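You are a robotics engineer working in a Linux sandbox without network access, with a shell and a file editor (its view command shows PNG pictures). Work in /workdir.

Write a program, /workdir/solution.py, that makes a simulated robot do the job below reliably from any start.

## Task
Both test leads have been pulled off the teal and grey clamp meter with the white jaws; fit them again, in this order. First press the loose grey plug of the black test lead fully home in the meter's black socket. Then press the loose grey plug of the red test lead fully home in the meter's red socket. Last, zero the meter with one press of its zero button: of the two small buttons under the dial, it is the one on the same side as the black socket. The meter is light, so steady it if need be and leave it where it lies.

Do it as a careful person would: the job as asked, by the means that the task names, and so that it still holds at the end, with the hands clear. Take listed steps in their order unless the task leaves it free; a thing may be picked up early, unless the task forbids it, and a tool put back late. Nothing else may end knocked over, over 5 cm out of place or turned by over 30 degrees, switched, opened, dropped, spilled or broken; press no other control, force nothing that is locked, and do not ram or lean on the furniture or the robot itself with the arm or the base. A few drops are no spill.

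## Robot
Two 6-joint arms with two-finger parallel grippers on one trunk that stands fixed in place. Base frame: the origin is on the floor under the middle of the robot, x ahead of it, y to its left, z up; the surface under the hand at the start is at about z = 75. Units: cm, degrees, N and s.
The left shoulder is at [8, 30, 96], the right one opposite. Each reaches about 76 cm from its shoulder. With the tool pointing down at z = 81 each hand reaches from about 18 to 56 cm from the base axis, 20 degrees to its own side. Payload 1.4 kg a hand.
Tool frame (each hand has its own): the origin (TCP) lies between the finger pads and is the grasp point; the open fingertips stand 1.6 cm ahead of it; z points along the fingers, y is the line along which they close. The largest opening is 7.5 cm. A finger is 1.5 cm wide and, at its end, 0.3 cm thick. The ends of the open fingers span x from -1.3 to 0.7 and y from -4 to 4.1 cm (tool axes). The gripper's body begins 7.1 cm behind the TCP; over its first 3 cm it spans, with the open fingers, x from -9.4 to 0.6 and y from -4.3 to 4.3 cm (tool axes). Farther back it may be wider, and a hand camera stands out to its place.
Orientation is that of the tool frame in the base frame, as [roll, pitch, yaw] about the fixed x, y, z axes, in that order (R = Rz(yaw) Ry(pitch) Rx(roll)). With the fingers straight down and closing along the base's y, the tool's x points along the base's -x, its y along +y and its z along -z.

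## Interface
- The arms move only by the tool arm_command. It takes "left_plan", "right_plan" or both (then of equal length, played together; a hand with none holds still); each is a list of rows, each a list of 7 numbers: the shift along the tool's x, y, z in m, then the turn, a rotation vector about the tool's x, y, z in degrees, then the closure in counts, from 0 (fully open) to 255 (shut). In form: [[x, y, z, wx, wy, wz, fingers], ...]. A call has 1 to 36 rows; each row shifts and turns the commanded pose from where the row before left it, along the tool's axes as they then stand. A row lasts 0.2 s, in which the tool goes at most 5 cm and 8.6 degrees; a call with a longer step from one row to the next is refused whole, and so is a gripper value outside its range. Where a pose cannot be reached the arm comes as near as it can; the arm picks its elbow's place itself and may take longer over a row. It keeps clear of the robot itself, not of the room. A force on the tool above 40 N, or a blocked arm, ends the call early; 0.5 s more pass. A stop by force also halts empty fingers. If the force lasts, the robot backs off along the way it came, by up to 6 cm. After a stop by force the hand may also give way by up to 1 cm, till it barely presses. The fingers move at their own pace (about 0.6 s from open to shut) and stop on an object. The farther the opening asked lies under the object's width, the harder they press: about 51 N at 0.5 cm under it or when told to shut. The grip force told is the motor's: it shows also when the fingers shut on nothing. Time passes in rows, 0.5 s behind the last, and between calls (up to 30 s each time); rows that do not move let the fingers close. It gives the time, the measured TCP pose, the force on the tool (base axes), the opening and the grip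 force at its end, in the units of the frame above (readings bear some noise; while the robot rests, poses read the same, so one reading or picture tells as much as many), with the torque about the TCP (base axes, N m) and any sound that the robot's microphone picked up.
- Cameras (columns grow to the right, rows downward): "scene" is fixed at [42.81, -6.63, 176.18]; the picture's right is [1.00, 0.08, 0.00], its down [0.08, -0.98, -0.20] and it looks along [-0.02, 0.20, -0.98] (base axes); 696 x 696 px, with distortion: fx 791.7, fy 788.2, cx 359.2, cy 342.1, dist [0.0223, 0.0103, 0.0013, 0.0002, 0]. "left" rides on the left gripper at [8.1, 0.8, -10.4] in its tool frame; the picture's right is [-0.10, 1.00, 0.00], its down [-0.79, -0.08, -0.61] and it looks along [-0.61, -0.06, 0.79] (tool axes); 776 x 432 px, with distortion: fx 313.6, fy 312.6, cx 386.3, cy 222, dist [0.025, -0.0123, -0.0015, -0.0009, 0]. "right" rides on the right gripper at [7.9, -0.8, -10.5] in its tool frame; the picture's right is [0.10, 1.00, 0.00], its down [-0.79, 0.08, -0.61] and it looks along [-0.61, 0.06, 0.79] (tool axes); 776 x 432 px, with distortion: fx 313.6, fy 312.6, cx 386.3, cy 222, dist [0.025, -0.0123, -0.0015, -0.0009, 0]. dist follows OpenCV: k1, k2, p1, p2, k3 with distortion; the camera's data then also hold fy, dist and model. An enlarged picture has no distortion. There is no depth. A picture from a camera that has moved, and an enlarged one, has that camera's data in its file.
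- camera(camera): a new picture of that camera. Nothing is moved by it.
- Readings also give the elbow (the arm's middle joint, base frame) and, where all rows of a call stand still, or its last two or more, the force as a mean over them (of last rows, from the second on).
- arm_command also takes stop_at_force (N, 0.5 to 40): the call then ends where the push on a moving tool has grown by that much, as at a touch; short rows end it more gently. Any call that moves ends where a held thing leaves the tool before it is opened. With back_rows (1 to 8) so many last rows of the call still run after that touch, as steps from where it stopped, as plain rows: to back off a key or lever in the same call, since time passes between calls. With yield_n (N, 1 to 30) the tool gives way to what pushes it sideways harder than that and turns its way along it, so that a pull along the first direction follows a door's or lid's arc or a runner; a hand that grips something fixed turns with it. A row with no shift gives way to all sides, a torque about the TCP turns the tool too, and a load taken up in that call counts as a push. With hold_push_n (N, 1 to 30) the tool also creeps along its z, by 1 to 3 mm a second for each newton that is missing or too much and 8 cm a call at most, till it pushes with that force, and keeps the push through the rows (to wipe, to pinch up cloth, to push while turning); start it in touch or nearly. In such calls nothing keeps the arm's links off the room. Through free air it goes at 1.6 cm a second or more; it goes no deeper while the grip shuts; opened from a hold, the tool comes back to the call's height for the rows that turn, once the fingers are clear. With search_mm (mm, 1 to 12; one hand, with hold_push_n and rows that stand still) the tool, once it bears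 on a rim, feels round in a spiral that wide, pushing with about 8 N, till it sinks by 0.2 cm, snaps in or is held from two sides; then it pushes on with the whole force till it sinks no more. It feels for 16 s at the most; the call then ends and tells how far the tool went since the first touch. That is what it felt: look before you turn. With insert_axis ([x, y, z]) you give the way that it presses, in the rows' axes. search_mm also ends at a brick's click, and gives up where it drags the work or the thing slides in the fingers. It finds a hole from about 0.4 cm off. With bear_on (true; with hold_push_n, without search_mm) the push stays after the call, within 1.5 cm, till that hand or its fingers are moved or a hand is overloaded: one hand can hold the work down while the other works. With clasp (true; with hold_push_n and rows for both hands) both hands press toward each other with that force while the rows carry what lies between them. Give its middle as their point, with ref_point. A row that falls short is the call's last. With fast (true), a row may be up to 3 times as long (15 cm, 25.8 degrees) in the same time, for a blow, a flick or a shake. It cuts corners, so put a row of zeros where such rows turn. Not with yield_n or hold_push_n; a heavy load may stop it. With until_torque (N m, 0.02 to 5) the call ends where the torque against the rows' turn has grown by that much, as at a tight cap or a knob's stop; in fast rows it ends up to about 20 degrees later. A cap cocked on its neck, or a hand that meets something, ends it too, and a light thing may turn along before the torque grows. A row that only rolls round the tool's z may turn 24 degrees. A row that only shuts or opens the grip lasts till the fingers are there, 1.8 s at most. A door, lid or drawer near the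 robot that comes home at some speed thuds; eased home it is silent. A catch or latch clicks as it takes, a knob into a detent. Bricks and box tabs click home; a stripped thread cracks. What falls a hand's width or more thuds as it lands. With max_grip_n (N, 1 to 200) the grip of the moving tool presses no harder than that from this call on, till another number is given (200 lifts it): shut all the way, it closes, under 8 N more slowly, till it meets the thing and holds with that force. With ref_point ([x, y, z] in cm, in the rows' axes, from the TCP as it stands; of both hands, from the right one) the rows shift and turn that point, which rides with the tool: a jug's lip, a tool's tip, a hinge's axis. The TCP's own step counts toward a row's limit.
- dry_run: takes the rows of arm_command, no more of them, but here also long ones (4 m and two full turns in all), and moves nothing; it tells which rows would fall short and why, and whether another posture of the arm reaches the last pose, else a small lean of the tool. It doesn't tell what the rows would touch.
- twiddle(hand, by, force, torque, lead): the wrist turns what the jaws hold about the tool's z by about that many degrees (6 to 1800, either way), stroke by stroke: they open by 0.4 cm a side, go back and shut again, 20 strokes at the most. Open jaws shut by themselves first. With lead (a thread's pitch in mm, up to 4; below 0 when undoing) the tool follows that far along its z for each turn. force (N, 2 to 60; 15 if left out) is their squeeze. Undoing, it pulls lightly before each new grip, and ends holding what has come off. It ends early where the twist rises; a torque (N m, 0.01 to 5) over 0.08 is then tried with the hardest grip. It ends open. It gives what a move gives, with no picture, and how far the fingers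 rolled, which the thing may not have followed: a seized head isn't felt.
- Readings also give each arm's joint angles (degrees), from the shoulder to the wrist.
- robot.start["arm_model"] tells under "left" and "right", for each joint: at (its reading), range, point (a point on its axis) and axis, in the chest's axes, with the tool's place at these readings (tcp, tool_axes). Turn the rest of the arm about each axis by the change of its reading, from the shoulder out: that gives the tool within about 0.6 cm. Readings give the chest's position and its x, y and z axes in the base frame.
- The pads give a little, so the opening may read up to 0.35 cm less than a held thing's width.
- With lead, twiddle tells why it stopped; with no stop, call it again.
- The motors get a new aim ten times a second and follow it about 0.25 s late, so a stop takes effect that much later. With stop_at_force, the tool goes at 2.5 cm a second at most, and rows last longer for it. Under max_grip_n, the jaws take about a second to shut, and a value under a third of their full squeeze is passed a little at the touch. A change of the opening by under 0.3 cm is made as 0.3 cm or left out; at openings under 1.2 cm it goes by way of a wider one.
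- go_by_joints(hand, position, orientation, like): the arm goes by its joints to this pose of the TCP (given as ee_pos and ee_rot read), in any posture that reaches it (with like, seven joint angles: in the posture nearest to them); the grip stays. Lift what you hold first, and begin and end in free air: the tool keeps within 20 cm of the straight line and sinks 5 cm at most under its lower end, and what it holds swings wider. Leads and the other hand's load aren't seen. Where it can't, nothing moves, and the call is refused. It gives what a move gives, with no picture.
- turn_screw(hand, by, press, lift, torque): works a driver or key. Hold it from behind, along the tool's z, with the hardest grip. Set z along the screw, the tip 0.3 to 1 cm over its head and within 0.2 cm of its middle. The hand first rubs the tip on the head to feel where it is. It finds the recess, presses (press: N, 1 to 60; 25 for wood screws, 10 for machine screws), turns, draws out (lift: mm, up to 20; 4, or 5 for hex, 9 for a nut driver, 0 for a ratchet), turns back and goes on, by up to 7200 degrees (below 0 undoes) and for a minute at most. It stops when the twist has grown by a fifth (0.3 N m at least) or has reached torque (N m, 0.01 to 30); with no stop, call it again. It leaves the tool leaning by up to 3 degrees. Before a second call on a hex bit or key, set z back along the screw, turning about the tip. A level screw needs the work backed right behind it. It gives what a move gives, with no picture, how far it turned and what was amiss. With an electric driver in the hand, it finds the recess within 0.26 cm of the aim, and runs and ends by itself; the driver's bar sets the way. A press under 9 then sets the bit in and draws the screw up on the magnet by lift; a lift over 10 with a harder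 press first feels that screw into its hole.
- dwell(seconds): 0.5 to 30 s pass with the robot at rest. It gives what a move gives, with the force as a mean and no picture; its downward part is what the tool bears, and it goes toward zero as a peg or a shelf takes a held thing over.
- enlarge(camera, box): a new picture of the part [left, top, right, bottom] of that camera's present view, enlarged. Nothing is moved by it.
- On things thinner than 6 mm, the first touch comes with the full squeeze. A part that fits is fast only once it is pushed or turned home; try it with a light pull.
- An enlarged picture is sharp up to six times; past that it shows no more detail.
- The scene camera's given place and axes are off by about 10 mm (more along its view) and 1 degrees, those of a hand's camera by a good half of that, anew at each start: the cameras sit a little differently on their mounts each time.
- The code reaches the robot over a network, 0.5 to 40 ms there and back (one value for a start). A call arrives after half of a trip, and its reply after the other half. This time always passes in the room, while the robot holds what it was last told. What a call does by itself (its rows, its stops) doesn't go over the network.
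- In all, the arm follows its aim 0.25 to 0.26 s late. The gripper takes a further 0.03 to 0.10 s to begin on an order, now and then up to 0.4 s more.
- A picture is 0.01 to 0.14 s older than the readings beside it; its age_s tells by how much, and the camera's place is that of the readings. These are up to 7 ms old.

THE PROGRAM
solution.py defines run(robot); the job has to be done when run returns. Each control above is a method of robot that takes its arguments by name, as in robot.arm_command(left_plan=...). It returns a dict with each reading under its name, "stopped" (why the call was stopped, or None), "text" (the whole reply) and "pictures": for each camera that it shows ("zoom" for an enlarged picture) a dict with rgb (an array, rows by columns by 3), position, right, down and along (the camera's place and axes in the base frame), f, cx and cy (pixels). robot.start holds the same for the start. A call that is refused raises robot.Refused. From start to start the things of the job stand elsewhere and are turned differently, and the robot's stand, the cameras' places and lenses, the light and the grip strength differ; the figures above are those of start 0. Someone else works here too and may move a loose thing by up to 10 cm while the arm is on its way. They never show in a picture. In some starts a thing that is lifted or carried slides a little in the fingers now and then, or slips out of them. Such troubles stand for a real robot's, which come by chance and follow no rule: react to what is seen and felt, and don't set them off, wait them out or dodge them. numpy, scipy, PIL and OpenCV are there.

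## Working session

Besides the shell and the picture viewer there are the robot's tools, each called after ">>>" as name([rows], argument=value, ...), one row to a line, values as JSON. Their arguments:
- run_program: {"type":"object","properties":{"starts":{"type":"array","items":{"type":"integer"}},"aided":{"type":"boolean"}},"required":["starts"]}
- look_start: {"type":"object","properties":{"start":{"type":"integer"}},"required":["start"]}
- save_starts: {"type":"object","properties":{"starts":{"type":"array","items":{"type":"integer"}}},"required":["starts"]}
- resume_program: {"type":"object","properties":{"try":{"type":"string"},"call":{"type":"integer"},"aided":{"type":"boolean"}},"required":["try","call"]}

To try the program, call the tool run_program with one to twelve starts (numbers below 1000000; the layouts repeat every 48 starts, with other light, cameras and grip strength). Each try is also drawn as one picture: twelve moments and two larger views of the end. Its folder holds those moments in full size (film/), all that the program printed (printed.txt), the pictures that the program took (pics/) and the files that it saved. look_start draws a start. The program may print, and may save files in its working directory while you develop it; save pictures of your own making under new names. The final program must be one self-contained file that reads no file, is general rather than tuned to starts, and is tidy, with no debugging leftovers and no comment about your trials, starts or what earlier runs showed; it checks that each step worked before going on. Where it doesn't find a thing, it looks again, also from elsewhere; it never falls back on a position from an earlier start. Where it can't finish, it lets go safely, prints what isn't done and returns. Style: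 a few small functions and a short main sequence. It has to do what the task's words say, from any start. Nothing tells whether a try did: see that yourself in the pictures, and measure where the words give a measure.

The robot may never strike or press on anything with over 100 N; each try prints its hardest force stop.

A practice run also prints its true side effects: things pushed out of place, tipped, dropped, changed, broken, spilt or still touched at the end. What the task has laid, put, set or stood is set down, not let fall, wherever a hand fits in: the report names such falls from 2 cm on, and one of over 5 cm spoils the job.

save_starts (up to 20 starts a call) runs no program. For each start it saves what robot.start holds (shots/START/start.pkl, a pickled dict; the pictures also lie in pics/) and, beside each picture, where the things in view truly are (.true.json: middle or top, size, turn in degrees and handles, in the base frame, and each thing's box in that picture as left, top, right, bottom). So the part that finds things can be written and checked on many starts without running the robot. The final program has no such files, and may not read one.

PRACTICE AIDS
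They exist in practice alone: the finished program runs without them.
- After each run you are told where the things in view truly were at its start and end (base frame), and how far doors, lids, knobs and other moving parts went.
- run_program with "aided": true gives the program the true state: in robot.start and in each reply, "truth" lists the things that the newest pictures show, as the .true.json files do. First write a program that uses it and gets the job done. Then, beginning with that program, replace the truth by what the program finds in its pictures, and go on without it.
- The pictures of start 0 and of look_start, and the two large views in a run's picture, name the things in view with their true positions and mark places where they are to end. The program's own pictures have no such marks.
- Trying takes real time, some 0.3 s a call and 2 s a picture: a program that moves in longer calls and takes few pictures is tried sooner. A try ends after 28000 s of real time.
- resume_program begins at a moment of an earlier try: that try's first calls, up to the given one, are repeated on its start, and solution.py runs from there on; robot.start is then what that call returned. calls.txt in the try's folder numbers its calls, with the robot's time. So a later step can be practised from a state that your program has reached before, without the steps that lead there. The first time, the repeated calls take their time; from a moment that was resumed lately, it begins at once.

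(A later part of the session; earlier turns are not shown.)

>>> run_program(starts=[0,1,4,5,9,10,11,14,15,16,17,18])

```text
start 0: the program ran to its end; ended at 202 s after 132 calls; force stops 0; side effects: none; picture: runs/018_start0/film.png
truly, at the start (base frame, cm): black meter plug middle [39.6, 15.1, 76.4], turned 6.0 degrees; clamp meter middle [64.2, -0.9, 76.9], turned -93.0 degrees; red meter plug middle [40.0, 8.5, 75.6], turned 89.0 degrees; meter zero button middle [57.8, 0.6, 78.6], slid to -0.0 (shut 0.0, open 0.1); needle post six middle [39.5, -35.5, 78.7], turned to 0.0 degrees (shut 0.0, open 25.0); needle post seven middle [38.1, -35.4, 78.7], turned to 0.0 degrees (shut 0.0, open 25.0); probe needle four middle [42.2, -35.4, 78.9], slid to 0.0 (shut 0.0, open 1.2); needle point three middle [44.6, -33.0, 78.8], turned to 0.2 degrees (shut 0.0, open -6.0); needle post five middle [40.9, -35.5, 78.7], turned to 0.0 degrees (shut 0.0, open 25.0); circuit board middle [43.6, -26.6, 78.6], turned 177.0 degrees; needle post four middle [42.4, -35.7, 78.7], turned to 0.0 degrees (shut 0.0, open 25.0); probe station middle [42.8, -30.5, 76.4], turned 176.0 degrees; board holder middle [43.6, -26.6, 77.9], turned 177.0 degrees; needle point two middle [45.9, -33.2, 78.8], turned to 0.2 degrees (shut 0.0, open -6.0); needle post three middle [43.9, -35.8, 78.7], turned to 0.0 degrees (shut 0.0, open 25.0); needle point one middle [46.9, -33.2, 78.8], turned to 0.2 degrees (shut 0.0, open -6.0)
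truly, at the end (base frame, cm): black meter plug middle [54.7, 1.9, 80.0], turned 50.0 degrees; clamp meter middle [64.2, -1.1, 77.0], turned -94.0 degrees; red meter plug middle [52.3, -1.5, 79.5], turned -157.0 degrees; meter zero button middle [57.8, 0.5, 78.5], slid to -0.0 (shut 0.0, open 0.1); probe needle seven middle [36.8, -39.1, 78.9], slid to 0.0 (shut 0.0, open 1.2); probe needle six middle [38.3, -39.5, 79.0], slid to 0.0 (shut 0.0, open 1.2); probe needle five middle [39.2, -39.4, 78.9], slid to 0.0 (shut 0.0, open 1.2); red test lead middle [35.2, -52.5, 75.9]; needle post seven middle [38.1, -35.4, 78.7], turned to 0.0 degrees (shut 0.0, open 25.0); probe needle three middle [42.0, -40.6, 79.0], slid to 0.0 (shut 0.0, open 0.4); needle post six middle [39.5, -35.5, 78.7], turned to 0.0 degrees (shut 0.0, open 25.0); test lead clip middle [43.6, -41.4, 79.7], turned 176.0 degrees; needle post five middle [40.9, -35.5, 78.7], turned to 0.0 degrees (shut 0.0, open 25.0); probe needle two middle [43.8, -40.6, 79.0], slid to 0.0 (shut 0.0, open 0.4); crocodile clip lever middle [41.7, -44.0, 75.7], turned to -0.0 degrees (shut 0.0, open 20.0); probe needle four middle [42.2, -35.4, 78.9], slid to 0.0 (shut 0.0, open 1.2)
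truly, parts that move: meter zero button slides from 0 (shut) to 1 (open) mm: -0 at the start, -0 to 0.7 on the way, -0 at the end; needle post six turns from 0 (shut) to 25 (open) degrees: 0 at the start, 0 to 0 on the way, 0 at the end; needle post seven turns from 0 (shut) to 25 (open) degrees: 0 at the start, 0 to 0 on the way, 0 at the end; probe needle four slides from 0 (shut) to 12 (open) mm: 0 at the start, 0 to 0 on the way, 0 at the end; needle point three turns from 0 (shut) to -6 (open) degrees: 0.2 at the start, 0.2 to 0.2 on the way, 0.2 at the end; needle post five turns from 0 (shut) to 25 (open) degrees: 0 at the start, 0 to 0 on the way, 0 at the end; needle post four turns from 0 (shut) to 25 (open) degrees: 0 at the start, 0 to 0 on the way, 0 at the end; needle point two turns from 0 (shut) to -6 (open) degrees: 0.2 at the start, 0.2 to 0.2 on the way, 0.2 at the end

start 1: the program ran to its end; ended at 187 s after 120 calls; force stops 0; side effects: none; picture: runs/018_start1/film.png
truly, at the start (base frame, cm): black meter plug middle [33.5, 15.9, 75.8], turned -154.0 degrees; clamp meter middle [49.9, 15.8, 76.5], turned 17.0 degrees; red meter plug middle [42.0, -6.5, 75.7], turned -112.0 degrees; meter zero button middle [50.7, 9.3, 78.1], slid to -0.0 (shut 0.0, open 0.1); probe needle four middle [42.2, -35.4, 78.9], slid to 0.0 (shut 0.0, open 1.2); needle post six middle [39.5, -35.5, 78.7], turned to 0.0 degrees (shut 0.0, open 25.0); needle point three middle [44.6, -33.0, 78.8], turned to 0.2 degrees (shut 0.0, open -6.0); needle post five middle [40.9, -35.5, 78.7], turned to 0.0 degrees (shut 0.0, open 25.0); needle post seven middle [38.1, -35.4, 78.7], turned to 0.0 degrees (shut 0.0, open 25.0); needle post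 four middle [42.4, -35.7, 78.7], turned to 0.0 degrees (shut 0.0, open 25.0); circuit board middle [43.6, -26.6, 78.6], turned 177.0 degrees; needle point two middle [45.9, -33.2, 78.8], turned to 0.2 degrees (shut 0.0, open -6.0); probe station middle [42.8, -30.5, 76.4], turned 176.0 degrees; board holder middle [43.6, -26.6, 77.9], turned 177.0 degrees; needle post three middle [43.9, -35.8, 78.7], turned to 0.0 degrees (shut 0.0, open 25.0); needle point one middle [46.9, -33.2, 78.8], turned to 0.2 degrees (shut 0.0, open -6.0)
truly, at the end (base frame, cm): black meter plug middle [51.6, 4.6, 79.7], turned -110.0 degrees; clamp meter middle [49.8, 15.9, 76.5], turned 16.0 degrees; red meter plug middle [54.0, 4.8, 79.0], turned -51.0 degrees; meter zero button middle [50.5, 9.3, 78.1], slid to -0.0 (shut 0.0, open 0.1); probe needle seven middle [36.8, -39.1, 78.9], slid to 0.0 (shut 0.0, open 1.2); probe needle six middle [38.3, -39.5, 79.0], slid to 0.0 (shut 0.0, open 1.2); probe needle five middle [39.2, -39.4, 78.9], slid to 0.0 (shut 0.0, open 1.2); needle post seven middle [38.1, -35.4, 78.7], turned to 0.0 degrees (shut 0.0, open 25.0); red test lead middle [35.2, -52.5, 75.9]; needle post six middle [39.5, -35.5, 78.7], turned to 0.0 degrees (shut 0.0, open 25.0); probe needle three middle [42.0, -40.6, 79.0], slid to 0.0 (shut 0.0, open 0.4); needle post five middle [40.9, -35.5, 78.7], turned to 0.0 degrees (shut 0.0, open 25.0); test lead clip middle [43.6, -41.4, 79.7], turned 176.0 degrees; probe needle two middle [43.8, -40.6, 79.0], slid to 0.0 (shut 0.0, open 0.4); probe needle four middle [42.2, -35.4, 78.9], slid to 0.0 (shut 0.0, open 1.2); needle post four middle [42.4, -35.7, 78.7], turned to 0.0 degrees (shut 0.0, open 25.0)
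truly, parts that move: meter zero button slides from 0 (shut) to 1 (open) mm: -0 at the start, -0 to 1 on the way, -0 at the end; probe needle four slides from 0 (shut) to 12 (open) mm: 0 at the start, 0 to 0 on the way, 0 at the end; needle post six turns from 0 (shut) to 25 (open) degrees: 0 at the start, 0 to 0 on the way, 0 at the end; needle point three turns from 0 (shut) to -6 (open) degrees: 0.2 at the start, 0.2 to 0.2 on the way, 0.2 at the end; needle post five turns from 0 (shut) to 25 (open) degrees: 0 at the start, 0 to 0 on the way, 0 at the end; needle post seven turns from 0 (shut) to 25 (open) degrees: 0 at the start, 0 to 0 on the way, 0 at the end; needle post four turns from 0 (shut) to 25 (open) degrees: 0 at the start, 0 to 0 on the way, 0 at the end; needle point two turns from 0 (shut) to -6 (open) degrees: 0.2 at the start, 0.2 to 0.2 on the way, 0.2 at the end

start 4: the program ran to its end; ended at 185 s after 128 calls; force stops 0; side effects: none; picture: runs/018_start4/film.png
truly, at the start (base frame, cm): black meter plug middle [34.4, 10.6, 76.4], turned -157.0 degrees; clamp meter middle [57.5, 0.9, 76.5], turned -96.0 degrees; red meter plug middle [31.0, -2.1, 75.6], turned 41.0 degrees; meter zero button middle [51.2, 2.6, 78.1], slid to -0.0 (shut 0.0, open 0.1); needle post six middle [39.5, -35.5, 78.7], turned to 0.0 degrees (shut 0.0, open 25.0); needle post seven middle [38.1, -35.4, 78.7], turned to 0.0 degrees (shut 0.0, open 25.0); probe needle four middle [42.2, -35.4, 78.9], slid to 0.0 (shut 0.0, open 1.2); needle point three middle [44.6, -33.0, 78.8], turned to 0.2 degrees (shut 0.0, open -6.0); needle post five middle [40.9, -35.5, 78.7], turned to 0.0 degrees (shut 0.0, open 25.0); circuit board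 middle [43.6, -26.6, 78.6], turned 177.0 degrees; needle post four middle [42.4, -35.7, 78.7], turned to 0.0 degrees (shut 0.0, open 25.0); probe station middle [42.8, -30.5, 76.4], turned 176.0 degrees; board holder middle [43.6, -26.6, 77.9], turned 177.0 degrees; needle point two middle [45.9, -33.2, 78.8], turned to 0.2 degrees (shut 0.0, open -6.0); needle post three middle [43.9, -35.8, 78.7], turned to 0.0 degrees (shut 0.0, open 25.0); needle point one middle [46.9, -33.2, 78.8], turned to 0.2 degrees (shut 0.0, open -6.0)
truly, at the end (base frame, cm): black meter plug middle [46.4, 2.9, 79.7], turned 155.0 degrees; clamp meter middle [57.6, 0.8, 76.5], turned -96.0 degrees; red meter plug middle [48.1, -1.1, 79.0], turned -44.0 degrees; meter zero button middle [51.2, 2.6, 78.1], slid to -0.0 (shut 0.0, open 0.1); probe needle seven middle [36.8, -39.1, 78.9], slid to 0.0 (shut 0.0, open 1.2); probe needle six middle [38.3, -39.5, 79.0], slid to 0.0 (shut 0.0, open 1.2); probe needle five middle [39.2, -39.4, 78.9], slid to 0.0 (shut 0.0, open 1.2); red test lead middle [35.2, -52.5, 75.9]; needle post seven middle [38.1, -35.4, 78.7], turned to 0.0 degrees (shut 0.0, open 25.0); probe needle three middle [42.0, -40.6, 79.0], slid to 0.0 (shut 0.0, open 0.4); needle post six middle [39.5, -35.5, 78.7], turned to 0.0 degrees (shut 0.0, open 25.0); test lead clip middle [43.6, -41.4, 79.7], turned 176.0 degrees; needle post five middle [40.9, -35.5, 78.7], turned to 0.0 degrees (shut 0.0, open 25.0); probe needle two middle [43.8, -40.6, 79.0], slid to 0.0 (shut 0.0, open 0.4); crocodile clip lever middle [41.7, -44.0, 75.7], turned to -0.0 degrees (shut 0.0, open 20.0); probe needle four middle [42.2, -35.4, 78.9], slid to 0.0 (shut 0.0, open 1.2)
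truly, parts that move: meter zero button slides from 0 (shut) to 1 (open) mm: -0 at the start, -0 to 1 on the way, -0 at the end; needle post six turns from 0 (shut) to 25 (open) degrees: 0 at the start, 0 to 0 on the way, 0 at the end; needle post seven turns from 0 (shut) to 25 (open) degrees: 0 at the start, 0 to 0 on the way, 0 at the end; probe needle four slides from 0 (shut) to 12 (open) mm: 0 at the start, 0 to 0 on the way, 0 at the end; needle point three turns from 0 (shut) to -6 (open) degrees: 0.2 at the start, 0.2 to 0.2 on the way, 0.2 at the end; needle post five turns from 0 (shut) to 25 (open) degrees: 0 at the start, 0 to 0 on the way, 0 at the end; needle post four turns from 0 (shut) to 25 (open) degrees: 0 at the start, 0 to 0 on the way, 0 at the end; needle point two turns from 0 (shut) to -6 (open) degrees: 0.2 at the start, 0.2 to 0.2 on the way, 0.2 at the end

start 5: the program ran to its end; ended at 708 s after 326 calls; force stops 0; side effects: none; picture: runs/018_start5/film.png
truly, at the start (base frame, cm): black meter plug middle [51.2, 16.4, 76.4], turned 159.0 degrees; clamp meter middle [70.1, 0.7, 76.8], turned -65.0 degrees; red meter plug middle [32.7, -2.7, 75.7], turned -162.0 degrees; meter zero button middle [63.8, -0.9, 78.5], slid to -0.0 (shut 0.0, open 0.1); needle post six middle [39.5, -35.5, 78.7], turned to 0.0 degrees (shut 0.0, open 25.0); probe needle four middle [42.2, -35.4, 78.9], slid to 0.0 (shut 0.0, open 1.2); needle post seven middle [38.1, -35.4, 78.7], turned to 0.0 degrees (shut 0.0, open 25.0); needle post five middle [40.9, -35.5, 78.7], turned to 0.0 degrees (shut 0.0, open 25.0); needle point three middle [44.6, -33.0, 78.8], turned to 0.2 degrees (shut 0.0, open -6.0); needle post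 four middle [42.4, -35.7, 78.7], turned to 0.0 degrees (shut 0.0, open 25.0); circuit board middle [43.6, -26.6, 78.6], turned 177.0 degrees; needle point two middle [45.9, -33.2, 78.8], turned to 0.2 degrees (shut 0.0, open -6.0); probe station middle [42.8, -30.5, 76.4], turned 176.0 degrees; needle post three middle [43.9, -35.8, 78.7], turned to 0.0 degrees (shut 0.0, open 25.0); board holder middle [43.6, -26.6, 77.9], turned 177.0 degrees; needle point one middle [46.9, -33.2, 78.8], turned to 0.2 degrees (shut 0.0, open -6.0)
truly, at the end (base frame, cm): black meter plug middle [59.2, -1.2, 80.0], turned 126.0 degrees; clamp meter middle [69.9, 0.9, 76.8], turned -67.0 degrees; red meter plug middle [32.8, -0.7, 75.7], turned -136.0 degrees; meter zero button middle [63.5, -0.5, 78.4], slid to -0.0 (shut 0.0, open 0.1); black meter lead middle [38.3, -3.7, 74.1]; black test probe middle [41.0, -16.7, 75.6], turned -85.0 degrees; red test probe middle [38.1, -18.0, 75.6], turned -87.0 degrees; debug adapter middle [51.6, -11.3, 76.4], turned -180.0 degrees; blue hook-up wire middle [46.3, -18.4, 78.0]; ribbon cable middle [51.4, -13.7, 76.4], turned to -0.2 degrees (shut 0.0, open 80.0); red hook-up wire middle [46.8, -18.6, 78.3]; black hook-up wire middle [47.0, -18.6, 78.0]; orange hook-up wire middle [47.5, -18.8, 77.7]; ribbon cable middle [51.4, -15.4, 76.6], turned to 0.0 degrees (shut 0.0, open 80.0); teal hook-up wire middle [47.8, -18.9, 77.4]; ribbon cable middle [52.2, -17.6, 77.0], turned to 0.2 degrees (shut 0.0, open 80.0)
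truly, parts that move: meter zero button slides from 0 (shut) to 1 (open) mm: -0 at the start, -0 to -0 on the way, -0 at the end; needle post six turns from 0 (shut) to 25 (open) degrees: 0 at the start, 0 to 0 on the way, 0 at the end; probe needle four slides from 0 (shut) to 12 (open) mm: 0 at the start, 0 to 0 on the way, 0 at the end; needle post seven turns from 0 (shut) to 25 (open) degrees: 0 at the start, 0 to 0 on the way, 0 at the end; needle post five turns from 0 (shut) to 25 (open) degrees: 0 at the start, 0 to 0 on the way, 0 at the end; needle point three turns from 0 (shut) to -6 (open) degrees: 0.2 at the start, 0.2 to 0.2 on the way, 0.2 at the end; needle post four turns from 0 (shut) to 25 (open) degrees: 0 at the start, 0 to 0 on the way, 0 at the end; needle point two turns from 0 (shut) to -6 (open) degrees: 0.2 at the start, 0.2 to 0.2 on the way, 0.2 at the end

start 9: the program ran to its end; ended at 295 s after 221 calls; force stops 0; side effects: none; picture: runs/018_start9/film.png
truly, at the start (base frame, cm): black meter plug middle [49.1, -2.0, 76.3], turned 113.0 degrees; clamp meter middle [71.3, -4.8, 76.5], turned -77.0 degrees; red meter plug middle [37.8, -8.7, 75.7], turned -126.0 degrees; meter zero button middle [64.8, -5.2, 78.1], slid to -0.0 (shut 0.0, open 0.1); circuit board middle [48.6, -31.6, 78.6], turned 177.0 degrees; board holder middle [48.6, -31.6, 77.9], turned 177.0 degrees; needle post seven middle [43.1, -40.4, 78.7], turned to 0.0 degrees (shut 0.0, open 25.0); needle post six middle [44.5, -40.5, 78.7], turned to 0.0 degrees (shut 0.0, open 25.0); probe station middle [47.8, -35.5, 76.4], turned 176.0 degrees; red test probe middle [43.1, -23.0, 75.6], turned -87.0 degrees; needle post five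 middle [45.9, -40.5, 78.7], turned to 0.0 degrees (shut 0.0, open 25.0); probe needle four middle [47.2, -40.4, 78.9], slid to 0.0 (shut 0.0, open 1.2); needle point three middle [49.6, -38.0, 78.8], turned to 0.2 degrees (shut 0.0, open -6.0); needle post four middle [47.4, -40.7, 78.7], turned to 0.0 degrees (shut 0.0, open 25.0); black test probe middle [46.0, -21.7, 75.6], turned -85.0 degrees; needle point two middle [50.9, -38.2, 78.8], turned to 0.2 degrees (shut 0.0, open -6.0)
truly, at the end (base frame, cm): black meter plug middle [59.8, -6.3, 79.7], turned 156.0 degrees; clamp meter middle [71.1, -4.9, 76.5], turned -76.0 degrees; red meter plug middle [60.1, -9.2, 79.0], turned -127.0 degrees; meter zero button middle [64.6, -5.4, 78.1], slid to -0.0 (shut 0.0, open 0.1); probe needle seven middle [41.8, -44.1, 78.9], slid to 0.0 (shut 0.0, open 1.2); probe needle six middle [43.3, -44.5, 79.0], slid to 0.0 (shut 0.0, open 1.2); needle post seven middle [43.1, -40.4, 78.7], turned to 0.0 degrees (shut 0.0, open 25.0); probe needle five middle [44.2, -44.4, 78.9], slid to 0.0 (shut 0.0, open 1.2); needle post six middle [44.5, -40.5, 78.7], turned to 0.0 degrees (shut 0.0, open 25.0); needle post five middle [45.9, -40.5, 78.7], turned to 0.0 degrees (shut 0.0, open 25.0); red test lead middle [40.2, -57.5, 75.9]; probe needle three middle [47.0, -45.6, 79.0], slid to 0.0 (shut 0.0, open 0.4); probe needle four middle [47.2, -40.4, 78.9], slid to 0.0 (shut 0.0, open 1.2); test lead clip middle [48.6, -46.4, 79.7], turned 176.0 degrees; needle post four middle [47.4, -40.7, 78.7], turned to 0.0 degrees (shut 0.0, open 25.0); probe needle two middle [48.8, -45.6, 79.0], slid to 0.0 (shut 0.0, open 0.4)
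truly, parts that move: meter zero button slides from 0 (shut) to 1 (open) mm: -0 at the start, -0 to 0.2 on the way, -0 at the end; needle post seven turns from 0 (shut) to 25 (open) degrees: 0 at the start, 0 to 0 on the way, 0 at the end; needle post six turns from 0 (shut) to 25 (open) degrees: 0 at the start, 0 to 0 on the way, 0 at the end; needle post five turns from 0 (shut) to 25 (open) degrees: 0 at the start, 0 to 0 on the way, 0 at the end; probe needle four slides from 0 (shut) to 12 (open) mm: 0 at the start, 0 to 0 on the way, 0 at the end; needle point three turns from 0 (shut) to -6 (open) degrees: 0.2 at the start, 0.2 to 0.2 on the way, 0.2 at the end; needle post four turns from 0 (shut) to 25 (open) degrees: 0 at the start, 0 to 0 on the way, 0 at the end; needle point two turns from 0 (shut) to -6 (open) degrees: 0.2 at the start, 0.2 to 0.2 on the way, 0.2 at the end

start 10: the program ran to its end; ended at 678 s after 351 calls; force stops 0; side effects: none; picture: runs/018_start10/film.png
truly, at the start (base frame, cm): black meter plug middle [43.4, 20.8, 76.3], turned 123.0 degrees; clamp meter middle [54.5, 1.4, 76.5], turned 90.0 degrees; red meter plug middle [38.3, 4.4, 75.6], turned 109.0 degrees; meter zero button middle [60.9, 0.3, 78.1], slid to -0.0 (shut 0.0, open 0.1); needle post six middle [39.5, -35.5, 78.7], turned to 0.0 degrees (shut 0.0, open 25.0); probe needle four middle [42.2, -35.4, 78.9], slid to 0.0 (shut 0.0, open 1.2); needle post seven middle [38.1, -35.4, 78.7], turned to 0.0 degrees (shut 0.0, open 25.0); needle post five middle [40.9, -35.5, 78.7], turned to 0.0 degrees (shut 0.0, open 25.0); needle point three middle [44.6, -33.0, 78.8], turned to 0.2 degrees (shut 0.0, open -6.0); needle post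 four middle [42.4, -35.7, 78.7], turned to 0.0 degrees (shut 0.0, open 25.0); circuit board middle [43.6, -26.6, 78.6], turned 177.0 degrees; probe station middle [42.8, -30.5, 76.4], turned 176.0 degrees; needle point two middle [45.9, -33.2, 78.8], turned to 0.2 degrees (shut 0.0, open -6.0); needle post three middle [43.9, -35.8, 78.7], turned to 0.0 degrees (shut 0.0, open 25.0); board holder middle [43.6, -26.6, 77.9], turned 177.0 degrees; needle point one middle [46.9, -33.2, 78.8], turned to 0.2 degrees (shut 0.0, open -6.0)
truly, at the end (base frame, cm): black meter plug middle [63.1, 4.0, 79.7], turned 149.0 degrees; clamp meter middle [54.4, 3.7, 76.5], turned 96.0 degrees; red meter plug middle [65.5, 4.8, 79.0], turned -14.0 degrees; meter zero button middle [61.0, 3.3, 78.1], slid to -0.0 (shut 0.0, open 0.1); probe needle seven middle [36.8, -39.1, 78.9], slid to 0.0 (shut 0.0, open 1.2); probe needle six middle [38.3, -39.5, 79.0], slid to 0.0 (shut 0.0, open 1.2); probe needle five middle [39.2, -39.4, 78.9], slid to 0.0 (shut 0.0, open 1.2); needle post seven middle [38.1, -35.4, 78.7], turned to 0.0 degrees (shut 0.0, open 25.0); red test lead middle [35.2, -52.5, 75.9]; needle post six middle [39.5, -35.5, 78.7], turned to 0.0 degrees (shut 0.0, open 25.0); probe needle three middle [42.0, -40.6, 79.0], slid to 0.0 (shut 0.0, open 0.4); test lead clip middle [43.6, -41.4, 79.7], turned 176.0 degrees; needle post five middle [40.9, -35.5, 78.7], turned to 0.0 degrees (shut 0.0, open 25.0); probe needle two middle [43.8, -40.6, 79.0], slid to 0.0 (shut 0.0, open 0.4); probe needle four middle [42.2, -35.4, 78.9], slid to 0.0 (shut 0.0, open 1.2); needle post four middle [42.4, -35.7, 78.7], turned to 0.0 degrees (shut 0.0, open 25.0)
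truly, parts that move: meter zero button slides from 0 (shut) to 1 (open) mm: -0 at the start, -0 to 1 on the way, -0 at the end; needle post six turns from 0 (shut) to 25 (open) degrees: 0 at the start, 0 to 0 on the way, 0 at the end; probe needle four slides from 0 (shut) to 12 (open) mm: 0 at the start, 0 to 0 on the way, 0 at the end; needle post seven turns from 0 (shut) to 25 (open) degrees: 0 at the start, 0 to 0 on the way, 0 at the end; needle post five turns from 0 (shut) to 25 (open) degrees: 0 at the start, 0 to 0 on the way, 0 at the end; needle point three turns from 0 (shut) to -6 (open) degrees: 0.2 at the start, 0.2 to 0.2 on the way, 0.2 at the end; needle post four turns from 0 (shut) to 25 (open) degrees: 0 at the start, 0 to 0 on the way, 0 at the end; needle point two turns from 0 (shut) to -6 (open) degrees: 0.2 at the start, 0.2 to 0.2 on the way, 0.2 at the end

start 11: the program ran to its end; ended at 408 s after 268 calls; force stops 0; side effects: none; picture: runs/018_start11/film.png
truly, at the start (base frame, cm): black meter plug middle [48.3, 21.1, 76.4], turned 5.0 degrees; clamp meter middle [67.3, -7.1, 76.8], turned -86.0 degrees; red meter plug middle [40.6, -1.1, 75.8], turned 169.0 degrees; meter zero button middle [60.8, -6.3, 78.3], slid to -0.0 (shut 0.0, open 0.1); circuit board middle [48.6, -31.6, 78.6], turned 177.0 degrees; board holder middle [48.6, -31.6, 77.9], turned 177.0 degrees; needle post seven middle [43.1, -40.4, 78.7], turned to 0.0 degrees (shut 0.0, open 25.0); needle post six middle [44.5, -40.5, 78.7], turned to 0.0 degrees (shut 0.0, open 25.0); probe station middle [47.8, -35.5, 76.4], turned 176.0 degrees; red test probe middle [43.1, -23.0, 75.6], turned -87.0 degrees; needle post five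 middle [45.9, -40.5, 78.7], turned to 0.0 degrees (shut 0.0, open 25.0); probe needle four middle [47.2, -40.4, 78.9], slid to 0.0 (shut 0.0, open 1.2); needle point three middle [49.6, -38.0, 78.8], turned to 0.2 degrees (shut 0.0, open -6.0); needle post four middle [47.4, -40.7, 78.7], turned to 0.0 degrees (shut 0.0, open 25.0); black test probe middle [46.0, -21.7, 75.6], turned -85.0 degrees; needle point two middle [50.9, -38.2, 78.8], turned to 0.2 degrees (shut 0.0, open -6.0)
truly, at the end (base frame, cm): black meter plug middle [58.3, -6.8, 79.9], turned -33.0 degrees; clamp meter middle [66.9, -6.9, 76.8], turned -85.0 degrees; red meter plug middle [56.5, -10.5, 79.5], turned -81.0 degrees; meter zero button middle [60.4, -6.3, 78.3], slid to -0.0 (shut 0.0, open 0.1); probe needle seven middle [41.8, -44.1, 78.9], slid to 0.0 (shut 0.0, open 1.2); probe needle six middle [43.3, -44.5, 79.0], slid to 0.0 (shut 0.0, open 1.2); needle post seven middle [43.1, -40.4, 78.7], turned to 0.0 degrees (shut 0.0, open 25.0); probe needle five middle [44.2, -44.4, 78.9], slid to 0.0 (shut 0.0, open 1.2); needle post six middle [44.5, -40.5, 78.7], turned to 0.0 degrees (shut 0.0, open 25.0); needle post five middle [45.9, -40.5, 78.7], turned to 0.0 degrees (shut 0.0, open 25.0); red test lead middle [40.2, -57.5, 75.9]; probe needle three middle [47.0, -45.6, 79.0], slid to 0.0 (shut 0.0, open 0.4); probe needle four middle [47.2, -40.4, 78.9], slid to 0.0 (shut 0.0, open 1.2); test lead clip middle [48.6, -46.4, 79.7], turned 176.0 degrees; needle post four middle [47.4, -40.7, 78.7], turned to 0.0 degrees (shut 0.0, open 25.0); probe needle two middle [48.8, -45.6, 79.0], slid to 0.0 (shut 0.0, open 0.4)
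truly, parts that move: meter zero button slides from 0 (shut) to 1 (open) mm: -0 at the start, -0 to 0.4 on the way, -0 at the end; needle post seven turns from 0 (shut) to 25 (open) degrees: 0 at the start, 0 to 0 on the way, 0 at the end; needle post six turns from 0 (shut) to 25 (open) degrees: 0 at the start, 0 to 0 on the way, 0 at the end; needle post five turns from 0 (shut) to 25 (open) degrees: 0 at the start, 0 to 0 on the way, 0 at the end; probe needle four slides from 0 (shut) to 12 (open) mm: 0 at the start, 0 to 0 on the way, 0 at the end; needle point three turns from 0 (shut) to -6 (open) degrees: 0.2 at the start, 0.2 to 0.2 on the way, 0.2 at the end; needle post four turns from 0 (shut) to 25 (open) degrees: 0 at the start, 0 to 0 on the way, 0 at the end; needle point two turns from 0 (shut) to -6 (open) degrees: 0.2 at the start, 0.2 to 0.2 on the way, 0.2 at the end

start 14: the program ran to its end; ended at 187 s after 120 calls; force stops 0; side effects: none; picture: runs/018_start14/film.png
truly, at the start (base frame, cm): black meter plug middle [43.4, 7.2, 76.4], turned 19.0 degrees; clamp meter middle [32.5, -6.5, 76.5], turned 97.0 degrees; red meter plug middle [26.9, -17.3, 75.8], turned -13.0 degrees; meter zero button middle [39.0, -6.9, 78.1], slid to -0.0 (shut 0.0, open 0.1); circuit board middle [38.6, -31.6, 78.6], turned 177.0 degrees; board holder middle [38.6, -31.6, 77.9], turned 177.0 degrees; red hook-up wire middle [41.8, -23.5, 78.4]; black hook-up wire middle [42.0, -23.6, 78.1]; blue hook-up wire middle [41.3, -23.3, 78.2]; orange hook-up wire middle [42.5, -23.8, 77.8]; needle point three middle [39.6, -38.0, 78.8], turned to 0.2 degrees (shut 0.0, open -6.0); needle point two middle [40.9, -38.2, 78.8],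 turned to 0.2 degrees (shut 0.0, open -6.0); teal hook-up wire middle [42.8, -23.9, 77.6]; probe station middle [37.8, -35.5, 76.4], turned 176.0 degrees; needle point one middle [41.9, -38.2, 78.8], turned to 0.2 degrees (shut 0.0, open -6.0); channel one scope probe middle [47.8, -36.4, 78.6], turned 176.0 degrees
truly, at the end (base frame, cm): black meter plug middle [43.7, -6.1, 79.7], turned -12.0 degrees; clamp meter middle [32.4, -6.5, 76.5], turned 97.0 degrees; red meter plug middle [42.4, -2.3, 79.0], turned 108.0 degrees; meter zero button middle [38.9, -6.8, 78.1], slid to -0.0 (shut 0.0, open 0.1); probe needle seven middle [31.8, -44.1, 78.9], slid to 0.0 (shut 0.0, open 1.2); probe needle six middle [33.3, -44.5, 79.0], slid to 0.0 (shut 0.0, open 1.2); probe needle five middle [34.2, -44.4, 78.9], slid to 0.0 (shut 0.0, open 1.2); needle post seven middle [33.1, -40.4, 78.7], turned to 0.0 degrees (shut 0.0, open 25.0); needle post six middle [34.5, -40.5, 78.7], turned to 0.0 degrees (shut 0.0, open 25.0); probe needle three middle [37.0, -45.6, 79.0], slid to -0.0 (shut 0.0, open 0.4); needle post five middle [35.9, -40.5, 78.7], turned to 0.0 degrees (shut 0.0, open 25.0); test lead clip middle [38.6, -46.4, 79.7], turned 176.0 degrees; probe needle four middle [37.2, -40.4, 78.9], slid to 0.0 (shut 0.0, open 1.2); needle post four middle [37.4, -40.7, 78.7], turned to 0.0 degrees (shut 0.0, open 25.0); probe needle two middle [38.8, -45.6, 79.0], slid to 0.01 (shut 0.0, open 0.4); needle post three middle [38.9, -40.8, 78.7], turned to 0.0 degrees (shut 0.0, open 25.0)
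truly, parts that move: meter zero button slides from 0 (shut) to 1 (open) mm: -0 at the start, -0 to 1 on the way, -0 at the end; needle point three turns from 0 (shut) to -6 (open) degrees: 0.2 at the start, 0.2 to 0.2 on the way, 0.2 at the end; needle point two turns from 0 (shut) to -6 (open) degrees: 0.2 at the start, 0.2 to 0.2 on the way, 0.2 at the end; needle point one turns from 0 (shut) to -6 (open) degrees: 0.2 at the start, 0.2 to 0.2 on the way, 0.2 at the end; clamp jaw trigger turns from 0 (shut) to 18 (open) degrees: -0 at the start, -0 to -0 on the way, -0 at the end; meter dial turns from 0 (shut) to 105 (open) degrees: 35 at the start, 35 to 35 on the way, 35 at the end; ribbon cable turns from 0 (shut) to 80 (open) degrees: -0 at the start, -0 to -0 on the way, -0 at the end; meter hold button slides from 0 (shut) to 1 (open) mm: -0 at the start, -0 to -0 on the way, -0 at the end

start 15: the program ran to its end; ended at 338 s after 202 calls; force stops 0; side effects: none; picture: runs/018_start15/film.png
truly, at the start (base frame, cm): black meter plug middle [43.5, 16.4, 76.4], turned -140.0 degrees; clamp meter middle [71.6, -6.6, 76.8], turned -91.0 degrees; red meter plug middle [47.4, 2.3, 75.8], turned -2.0 degrees; meter zero button middle [65.1, -5.3, 78.3], slid to -0.0 (shut 0.0, open 0.1); circuit board middle [48.6, -31.6, 78.6], turned 177.0 degrees; board holder middle [48.6, -31.6, 77.9], turned 177.0 degrees; needle post seven middle [43.1, -40.4, 78.7], turned to 0.0 degrees (shut 0.0, open 25.0); red test probe middle [43.1, -23.0, 75.6], turned -87.0 degrees; probe station middle [47.8, -35.5, 76.4], turned 176.0 degrees; needle post six middle [44.5, -40.5, 78.7], turned to 0.0 degrees (shut 0.0, open 25.0);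 needle post five middle [45.9, -40.5, 78.7], turned to 0.0 degrees (shut 0.0, open 25.0); probe needle four middle [47.2, -40.4, 78.9], slid to 0.0 (shut 0.0, open 1.2); black test probe middle [46.0, -21.7, 75.6], turned -85.0 degrees; needle post four middle [47.4, -40.7, 78.7], turned to 0.0 degrees (shut 0.0, open 25.0); blue hook-up wire middle [51.3, -23.4, 78.1]; red hook-up wire middle [51.8, -23.6, 78.3]
truly, at the end (base frame, cm): black meter plug middle [60.6, -10.5, 79.7], turned 177.0 degrees; clamp meter middle [71.5, -7.1, 76.5], turned -67.0 degrees; red meter plug middle [64.3, -11.1, 79.0], turned 57.0 degrees; meter zero button middle [65.1, -8.6, 78.1], slid to -0.0 (shut 0.0, open 0.1); probe needle seven middle [41.8, -44.1, 78.9], slid to 0.0 (shut 0.0, open 1.2); probe needle six middle [43.3, -44.5, 79.0], slid to 0.0 (shut 0.0, open 1.2); needle post seven middle [43.1, -40.4, 78.7], turned to 0.0 degrees (shut 0.0, open 25.0); probe needle five middle [44.2, -44.4, 78.9], slid to 0.0 (shut 0.0, open 1.2); needle post six middle [44.5, -40.5, 78.7], turned to 0.0 degrees (shut 0.0, open 25.0); needle post five middle [45.9, -40.5, 78.7], turned to 0.0 degrees (shut 0.0, open 25.0); probe needle three middle [47.0, -45.6, 79.0], slid to 0.0 (shut 0.0, open 0.4); red test lead middle [40.2, -57.5, 75.9]; probe needle four middle [47.2, -40.4, 78.9], slid to 0.0 (shut 0.0, open 1.2); needle post four middle [47.4, -40.7, 78.7], turned to 0.0 degrees (shut 0.0, open 25.0); test lead clip middle [48.6, -46.4, 79.7], turned 176.0 degrees; probe needle two middle [48.8, -45.6, 79.0], slid to 0.0 (shut 0.0, open 0.4)
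truly, parts that move: meter zero button slides from 0 (shut) to 1 (open) mm: -0 at the start, -0 to -0 on the way, -0 at the end; needle post seven turns from 0 (shut) to 25 (open) degrees: 0 at the start, 0 to 0 on the way, 0 at the end; needle post six turns from 0 (shut) to 25 (open) degrees: 0 at the start, 0 to 0 on the way, 0 at the end; needle post five turns from 0 (shut) to 25 (open) degrees: 0 at the start, 0 to 0 on the way, 0 at the end; probe needle four slides from 0 (shut) to 12 (open) mm: 0 at the start, 0 to 0 on the way, 0 at the end; needle post four turns from 0 (shut) to 25 (open) degrees: 0 at the start, 0 to 0 on the way, 0 at the end; probe needle seven slides from 0 (shut) to 12 (open) mm: 0 at the start, 0 to 0 on the way, 0 at the end; probe needle six slides from 0 (shut) to 12 (open) mm: 0 at the start, 0 to 0 on the way, 0 at the end

start 16: the program ran to its end; ended at 467 s after 237 calls; force stops 0; side effects: none; picture: runs/018_start16/film.png
truly, at the start (base frame, cm): black meter plug middle [27.8, 15.4, 74.2], turned 33.0 degrees; clamp meter middle [43.9, 8.5, 76.5], turned 92.0 degrees; red meter plug middle [34.3, -15.9, 75.8], turned -136.0 degrees; meter zero button middle [50.3, 7.5, 78.1], slid to -0.0 (shut 0.0, open 0.1); circuit board middle [43.6, -31.6, 78.6], turned 177.0 degrees; board holder middle [43.6, -31.6, 77.9], turned 177.0 degrees; probe station middle [42.8, -35.5, 76.4], turned 176.0 degrees; needle point three middle [44.6, -38.0, 78.8], turned to 0.2 degrees (shut 0.0, open -6.0); red hook-up wire middle [46.8, -23.6, 78.3]; blue hook-up wire middle [46.3, -23.4, 78.1]; needle point two middle [45.9, -38.2, 78.8], turned to 0.2 degrees (shut 0.0, open -6.0); black hook-up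 wire middle [47.0, -23.6, 78.0]; probe needle four middle [42.2, -40.4, 78.9], slid to 0.0 (shut 0.0, open 1.2); needle post seven middle [38.1, -40.4, 78.7], turned to 0.0 degrees (shut 0.0, open 25.0); needle post six middle [39.5, -40.5, 78.7], turned to 0.0 degrees (shut 0.0, open 25.0); needle post five middle [40.9, -40.5, 78.7], turned to 0.0 degrees (shut 0.0, open 25.0)
truly, at the end (base frame, cm): black meter plug middle [53.5, 6.5, 79.7], turned -120.0 degrees; clamp meter middle [43.7, 8.5, 76.5], turned 92.0 degrees; red meter plug middle [53.4, 11.8, 79.0], turned 126.0 degrees; meter zero button middle [50.2, 7.6, 78.1], slid to -0.0 (shut 0.0, open 0.1); probe needle seven middle [36.8, -44.1, 78.9], slid to 0.0 (shut 0.0, open 1.2); probe needle six middle [38.3, -44.5, 79.0], slid to 0.0 (shut 0.0, open 1.2); needle post seven middle [38.1, -40.4, 78.7], turned to 0.0 degrees (shut 0.0, open 25.0); probe needle five middle [39.2, -44.4, 78.9], slid to 0.0 (shut 0.0, open 1.2); needle post six middle [39.5, -40.5, 78.7], turned to 0.0 degrees (shut 0.0, open 25.0); needle post five middle [40.9, -40.5, 78.7], turned to 0.0 degrees (shut 0.0, open 25.0); probe needle three middle [42.0, -45.6, 79.0], slid to 0.0 (shut 0.0, open 0.4); probe needle four middle [42.2, -40.4, 78.9], slid to 0.0 (shut 0.0, open 1.2); test lead clip middle [43.6, -46.4, 79.7], turned 176.0 degrees; needle post four middle [42.4, -40.7, 78.7], turned to 0.0 degrees (shut 0.0, open 25.0); probe needle two middle [43.8, -45.6, 79.0], slid to 0.0 (shut 0.0, open 0.4); red test lead middle [35.2, -57.5, 75.9]
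truly, parts that move: meter zero button slides from 0 (shut) to 1 (open) mm: -0 at the start, -0 to 1 on the way, -0 at the end; needle point three turns from 0 (shut) to -6 (open) degrees: 0.2 at the start, 0.2 to 0.2 on the way, 0.2 at the end; needle point two turns from 0 (shut) to -6 (open) degrees: 0.2 at the start, 0.2 to 0.2 on the way, 0.2 at the end; probe needle four slides from 0 (shut) to 12 (open) mm: 0 at the start, 0 to 0 on the way, 0 at the end; needle post seven turns from 0 (shut) to 25 (open) degrees: 0 at the start, 0 to 0 on the way, 0 at the end; needle post six turns from 0 (shut) to 25 (open) degrees: 0 at the start, 0 to 0 on the way, 0 at the end; needle post five turns from 0 (shut) to 25 (open) degrees: 0 at the start, 0 to 0 on the way, 0 at the end; ribbon cable turns from 0 (shut) to 80 (open) degrees: -0 at the start, -0 to -0 on the way, -0 at the end

start 17: the program ran to its end; ended at 719 s after 359 calls; force stops 0; side effects: meter was pushed out of place; picture: runs/018_start17/film.png
truly, at the start (base frame, cm): black meter plug middle [30.6, -7.8, 76.4], turned -19.0 degrees; clamp meter middle [59.0, -9.5, 76.7], turned -108.0 degrees; red meter plug middle [40.6, -12.1, 75.6], turned 60.0 degrees; meter zero button middle [53.3, -6.5, 78.4], slid to -0.0 (shut 0.0, open 0.1); blue hook-up wire middle [46.3, -28.4, 78.1]; red hook-up wire middle [46.8, -28.6, 78.3]; circuit board middle [43.6, -36.6, 78.6], turned 177.0 degrees; black hook-up wire middle [47.0, -28.6, 78.0]; board holder middle [43.6, -36.6, 77.9], turned 177.0 degrees; red test probe middle [38.1, -28.0, 75.6], turned -87.0 degrees; orange hook-up wire middle [47.5, -28.8, 77.7]; black test probe middle [41.0, -26.7, 75.6], turned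 -85.0 degrees; teal hook-up wire middle [47.8, -28.9, 77.4]; probe station middle [42.8, -40.5, 76.4], turned 176.0 degrees; needle point three middle [44.6, -43.0, 78.8], turned to 0.2 degrees (shut 0.0, open -6.0); ribbon cable middle [52.2, -27.6, 77.0], turned to 0.2 degrees (shut 0.0, open 80.0)
truly, at the end (base frame, cm): black meter plug middle [44.8, -25.0, 77.0], turned -15.0 degrees; clamp meter middle [57.0, -14.5, 76.7], turned -59.0 degrees; red meter plug middle [42.4, -24.5, 75.6], turned 64.0 degrees; meter zero button middle [51.0, -16.9, 78.4], slid to -0.0 (shut 0.0, open 0.1); black test probe middle [41.0, -26.7, 75.6], turned -85.0 degrees; blue hook-up wire middle [46.5, -29.4, 78.2]; red test probe middle [38.2, -28.0, 75.6], turned -88.0 degrees; red hook-up wire middle [47.0, -29.6, 78.4]; black hook-up wire middle [47.2, -29.7, 78.2]; meter hold button middle [52.1, -18.8, 78.4], slid to -0.0 (shut 0.0, open 0.1); orange hook-up wire middle [47.7, -29.9, 77.8]; teal hook-up wire middle [48.0, -30.1, 77.5]; debug adapter middle [52.3, -23.3, 76.5], turned 169.0 degrees; ribbon cable middle [51.7, -25.7, 76.4], turned to -2.6 degrees (shut 0.0, open 80.0); ribbon cable middle [51.4, -27.3, 76.6], turned to -9.6 degrees (shut 0.0, open 80.0); meter dial middle [54.1, -16.3, 78.7], turned to 35.0 degrees (shut 0.0, open 105.0)
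truly, parts that move: meter zero button slides from 0 (shut) to 1 (open) mm: -0 at the start, -0 to -0 on the way, -0 at the end; needle point three turns from 0 (shut) to -6 (open) degrees: 0.2 at the start, 0.2 to 0.2 on the way, 0.2 at the end; ribbon cable turns from 0 (shut) to 80 (open) degrees: 0.2 at the start, -0.1 to 0.2 on the way, -0.1 at the end; probe needle seven slides from 0 (shut) to 12 (open) mm: 0 at the start, 0 to 0 on the way, 0 at the end; needle post seven turns from 0 (shut) to 25 (open) degrees: 0 at the start, 0 to 0 on the way, 0 at the end; probe needle six slides from 0 (shut) to 12 (open) mm: 0 at the start, 0 to 0 on the way, 0 at the end; needle post six turns from 0 (shut) to 25 (open) degrees: 0 at the start, 0 to 0 on the way, 0 at the end; probe needle five slides from 0 (shut) to 12 (open) mm: 0 at the start, 0 to 0 on the way, 0 at the end

start 18: the program ran to its end; ended at 733 s after 295 calls; force stops 0; side effects: meter was pushed out of place; picture: runs/018_start18/film.png
truly, at the start (base frame, cm): black meter plug middle [29.8, 5.2, 75.6], turned 136.0 degrees; clamp meter middle [45.1, 17.4, 76.5], turned 78.0 degrees; red meter plug middle [37.7, -13.1, 75.8], turned -136.0 degrees; meter zero button middle [51.2, 15.0, 78.1], slid to -0.0 (shut 0.0, open 0.1); circuit board middle [43.6, -31.6, 78.6], turned 177.0 degrees; board holder middle [43.6, -31.6, 77.9], turned 177.0 degrees; probe station middle [42.8, -35.5, 76.4], turned 176.0 degrees; needle point three middle [44.6, -38.0, 78.8], turned to 0.2 degrees (shut 0.0, open -6.0); red hook-up wire middle [46.8, -23.6, 78.3]; needle point two middle [45.9, -38.2, 78.8], turned to 0.2 degrees (shut 0.0, open -6.0); blue hook-up wire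 middle [46.3, -23.4, 78.1]; probe needle four middle [42.2, -40.4, 78.9], slid to 0.0 (shut 0.0, open 1.2); needle post six middle [39.5, -40.5, 78.7], turned to 0.0 degrees (shut 0.0, open 25.0); needle post seven middle [38.1, -40.4, 78.7], turned to 0.0 degrees (shut 0.0, open 25.0); black hook-up wire middle [47.0, -23.6, 78.0]; needle post five middle [40.9, -40.5, 78.7], turned to 0.0 degrees (shut 0.0, open 25.0)
truly, at the end (base frame, cm): black meter plug middle [37.8, 14.6, 79.7], turned -149.0 degrees; clamp meter middle [47.9, 19.5, 76.5], turned -62.0 degrees; red meter plug middle [37.5, -13.1, 75.8], turned -136.0 degrees; meter zero button middle [41.7, 17.4, 78.1], slid to -0.0 (shut 0.0, open 0.1); probe needle seven middle [36.8, -44.1, 78.9], slid to 0.0 (shut 0.0, open 1.2); probe needle six middle [38.3, -44.5, 79.0], slid to 0.0 (shut 0.0, open 1.2); needle post seven middle [38.1, -40.4, 78.7], turned to 0.0 degrees (shut 0.0, open 25.0); probe needle five middle [39.2, -44.4, 78.9], slid to 0.0 (shut 0.0, open 1.2); needle post six middle [39.5, -40.5, 78.7], turned to 0.0 degrees (shut 0.0, open 25.0); needle post five middle [40.9, -40.5, 78.7], turned to 0.0 degrees (shut 0.0, open 25.0); probe needle three middle [42.0, -45.6, 79.0], slid to 0.0 (shut 0.0, open 0.4); probe needle four middle [42.2, -40.4, 78.9], slid to 0.0 (shut 0.0, open 1.2); needle post four middle [42.4, -40.7, 78.7], turned to 0.0 degrees (shut 0.0, open 25.0); test lead clip middle [43.6, -46.4, 79.7], turned 176.0 degrees; red test lead middle [35.2, -57.5, 75.9]; probe needle two middle [43.8, -45.6, 79.0], slid to 0.0 (shut 0.0, open 0.4)
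truly, parts that move: meter zero button slides from 0 (shut) to 1 (open) mm: -0 at the start, -0 to -0 on the way, -0 at the end; needle point three turns from 0 (shut) to -6 (open) degrees: 0.2 at the start, 0.2 to 0.2 on the way, 0.2 at the end; needle point two turns from 0 (shut) to -6 (open) degrees: 0.2 at the start, 0.2 to 0.2 on the way, 0.2 at the end; probe needle four slides from 0 (shut) to 12 (open) mm: 0 at the start, 0 to 0 on the way, 0 at the end; needle post six turns from 0 (shut) to 25 (open) degrees: 0 at the start, 0 to 0 on the way, 0 at the end; needle post seven turns from 0 (shut) to 25 (open) degrees: 0 at the start, 0 to 0 on the way, 0 at the end; needle post five turns from 0 (shut) to 25 (open) degrees: 0 at the start, 0 to 0 on the way, 0 at the end; ribbon cable turns from 0 (shut) to 80 (open) degrees: -0 at the start, -0 to -0 on the way, -0 at the end
```

```bash
cd /workdir; ls runs | tail -30; for d in runs/018_*; do echo $d $(grep -c 'HEARD click' $d/log.txt); done; wc -l dev/p*.py
```

```text
012_start13
012_start4
013_start0
013_start4
014_start0
015_start12
015_start13
015_start2
015_start7
016_start0
017_start0
017_start12
017_start13
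017_start2
017_start3
017_start6
017_start7
017_start8
018_start0
018_start1
018_start10
018_start11
018_start14
018_start15
018_start16
018_start17
018_start18
018_start4
018_start5
018_start9
runs/018_start0 2
runs/018_start1 1
runs/018_start10 1
runs/018_start11 1
runs/018_start14 1
runs/018_start15 1
runs/018_start16 1
runs/018_start17 0
runs/018_start18 0
runs/018_start4 1
runs/018_start5 0
runs/018_start9 2
   95 dev/p1_geom.py
   55 dev/p2_shapes.py
  409 dev/p3_vision.py
  194 dev/p4_arm.py
  307 dev/p5_plan.py
  369 dev/p6_job.py
 1429 total
```

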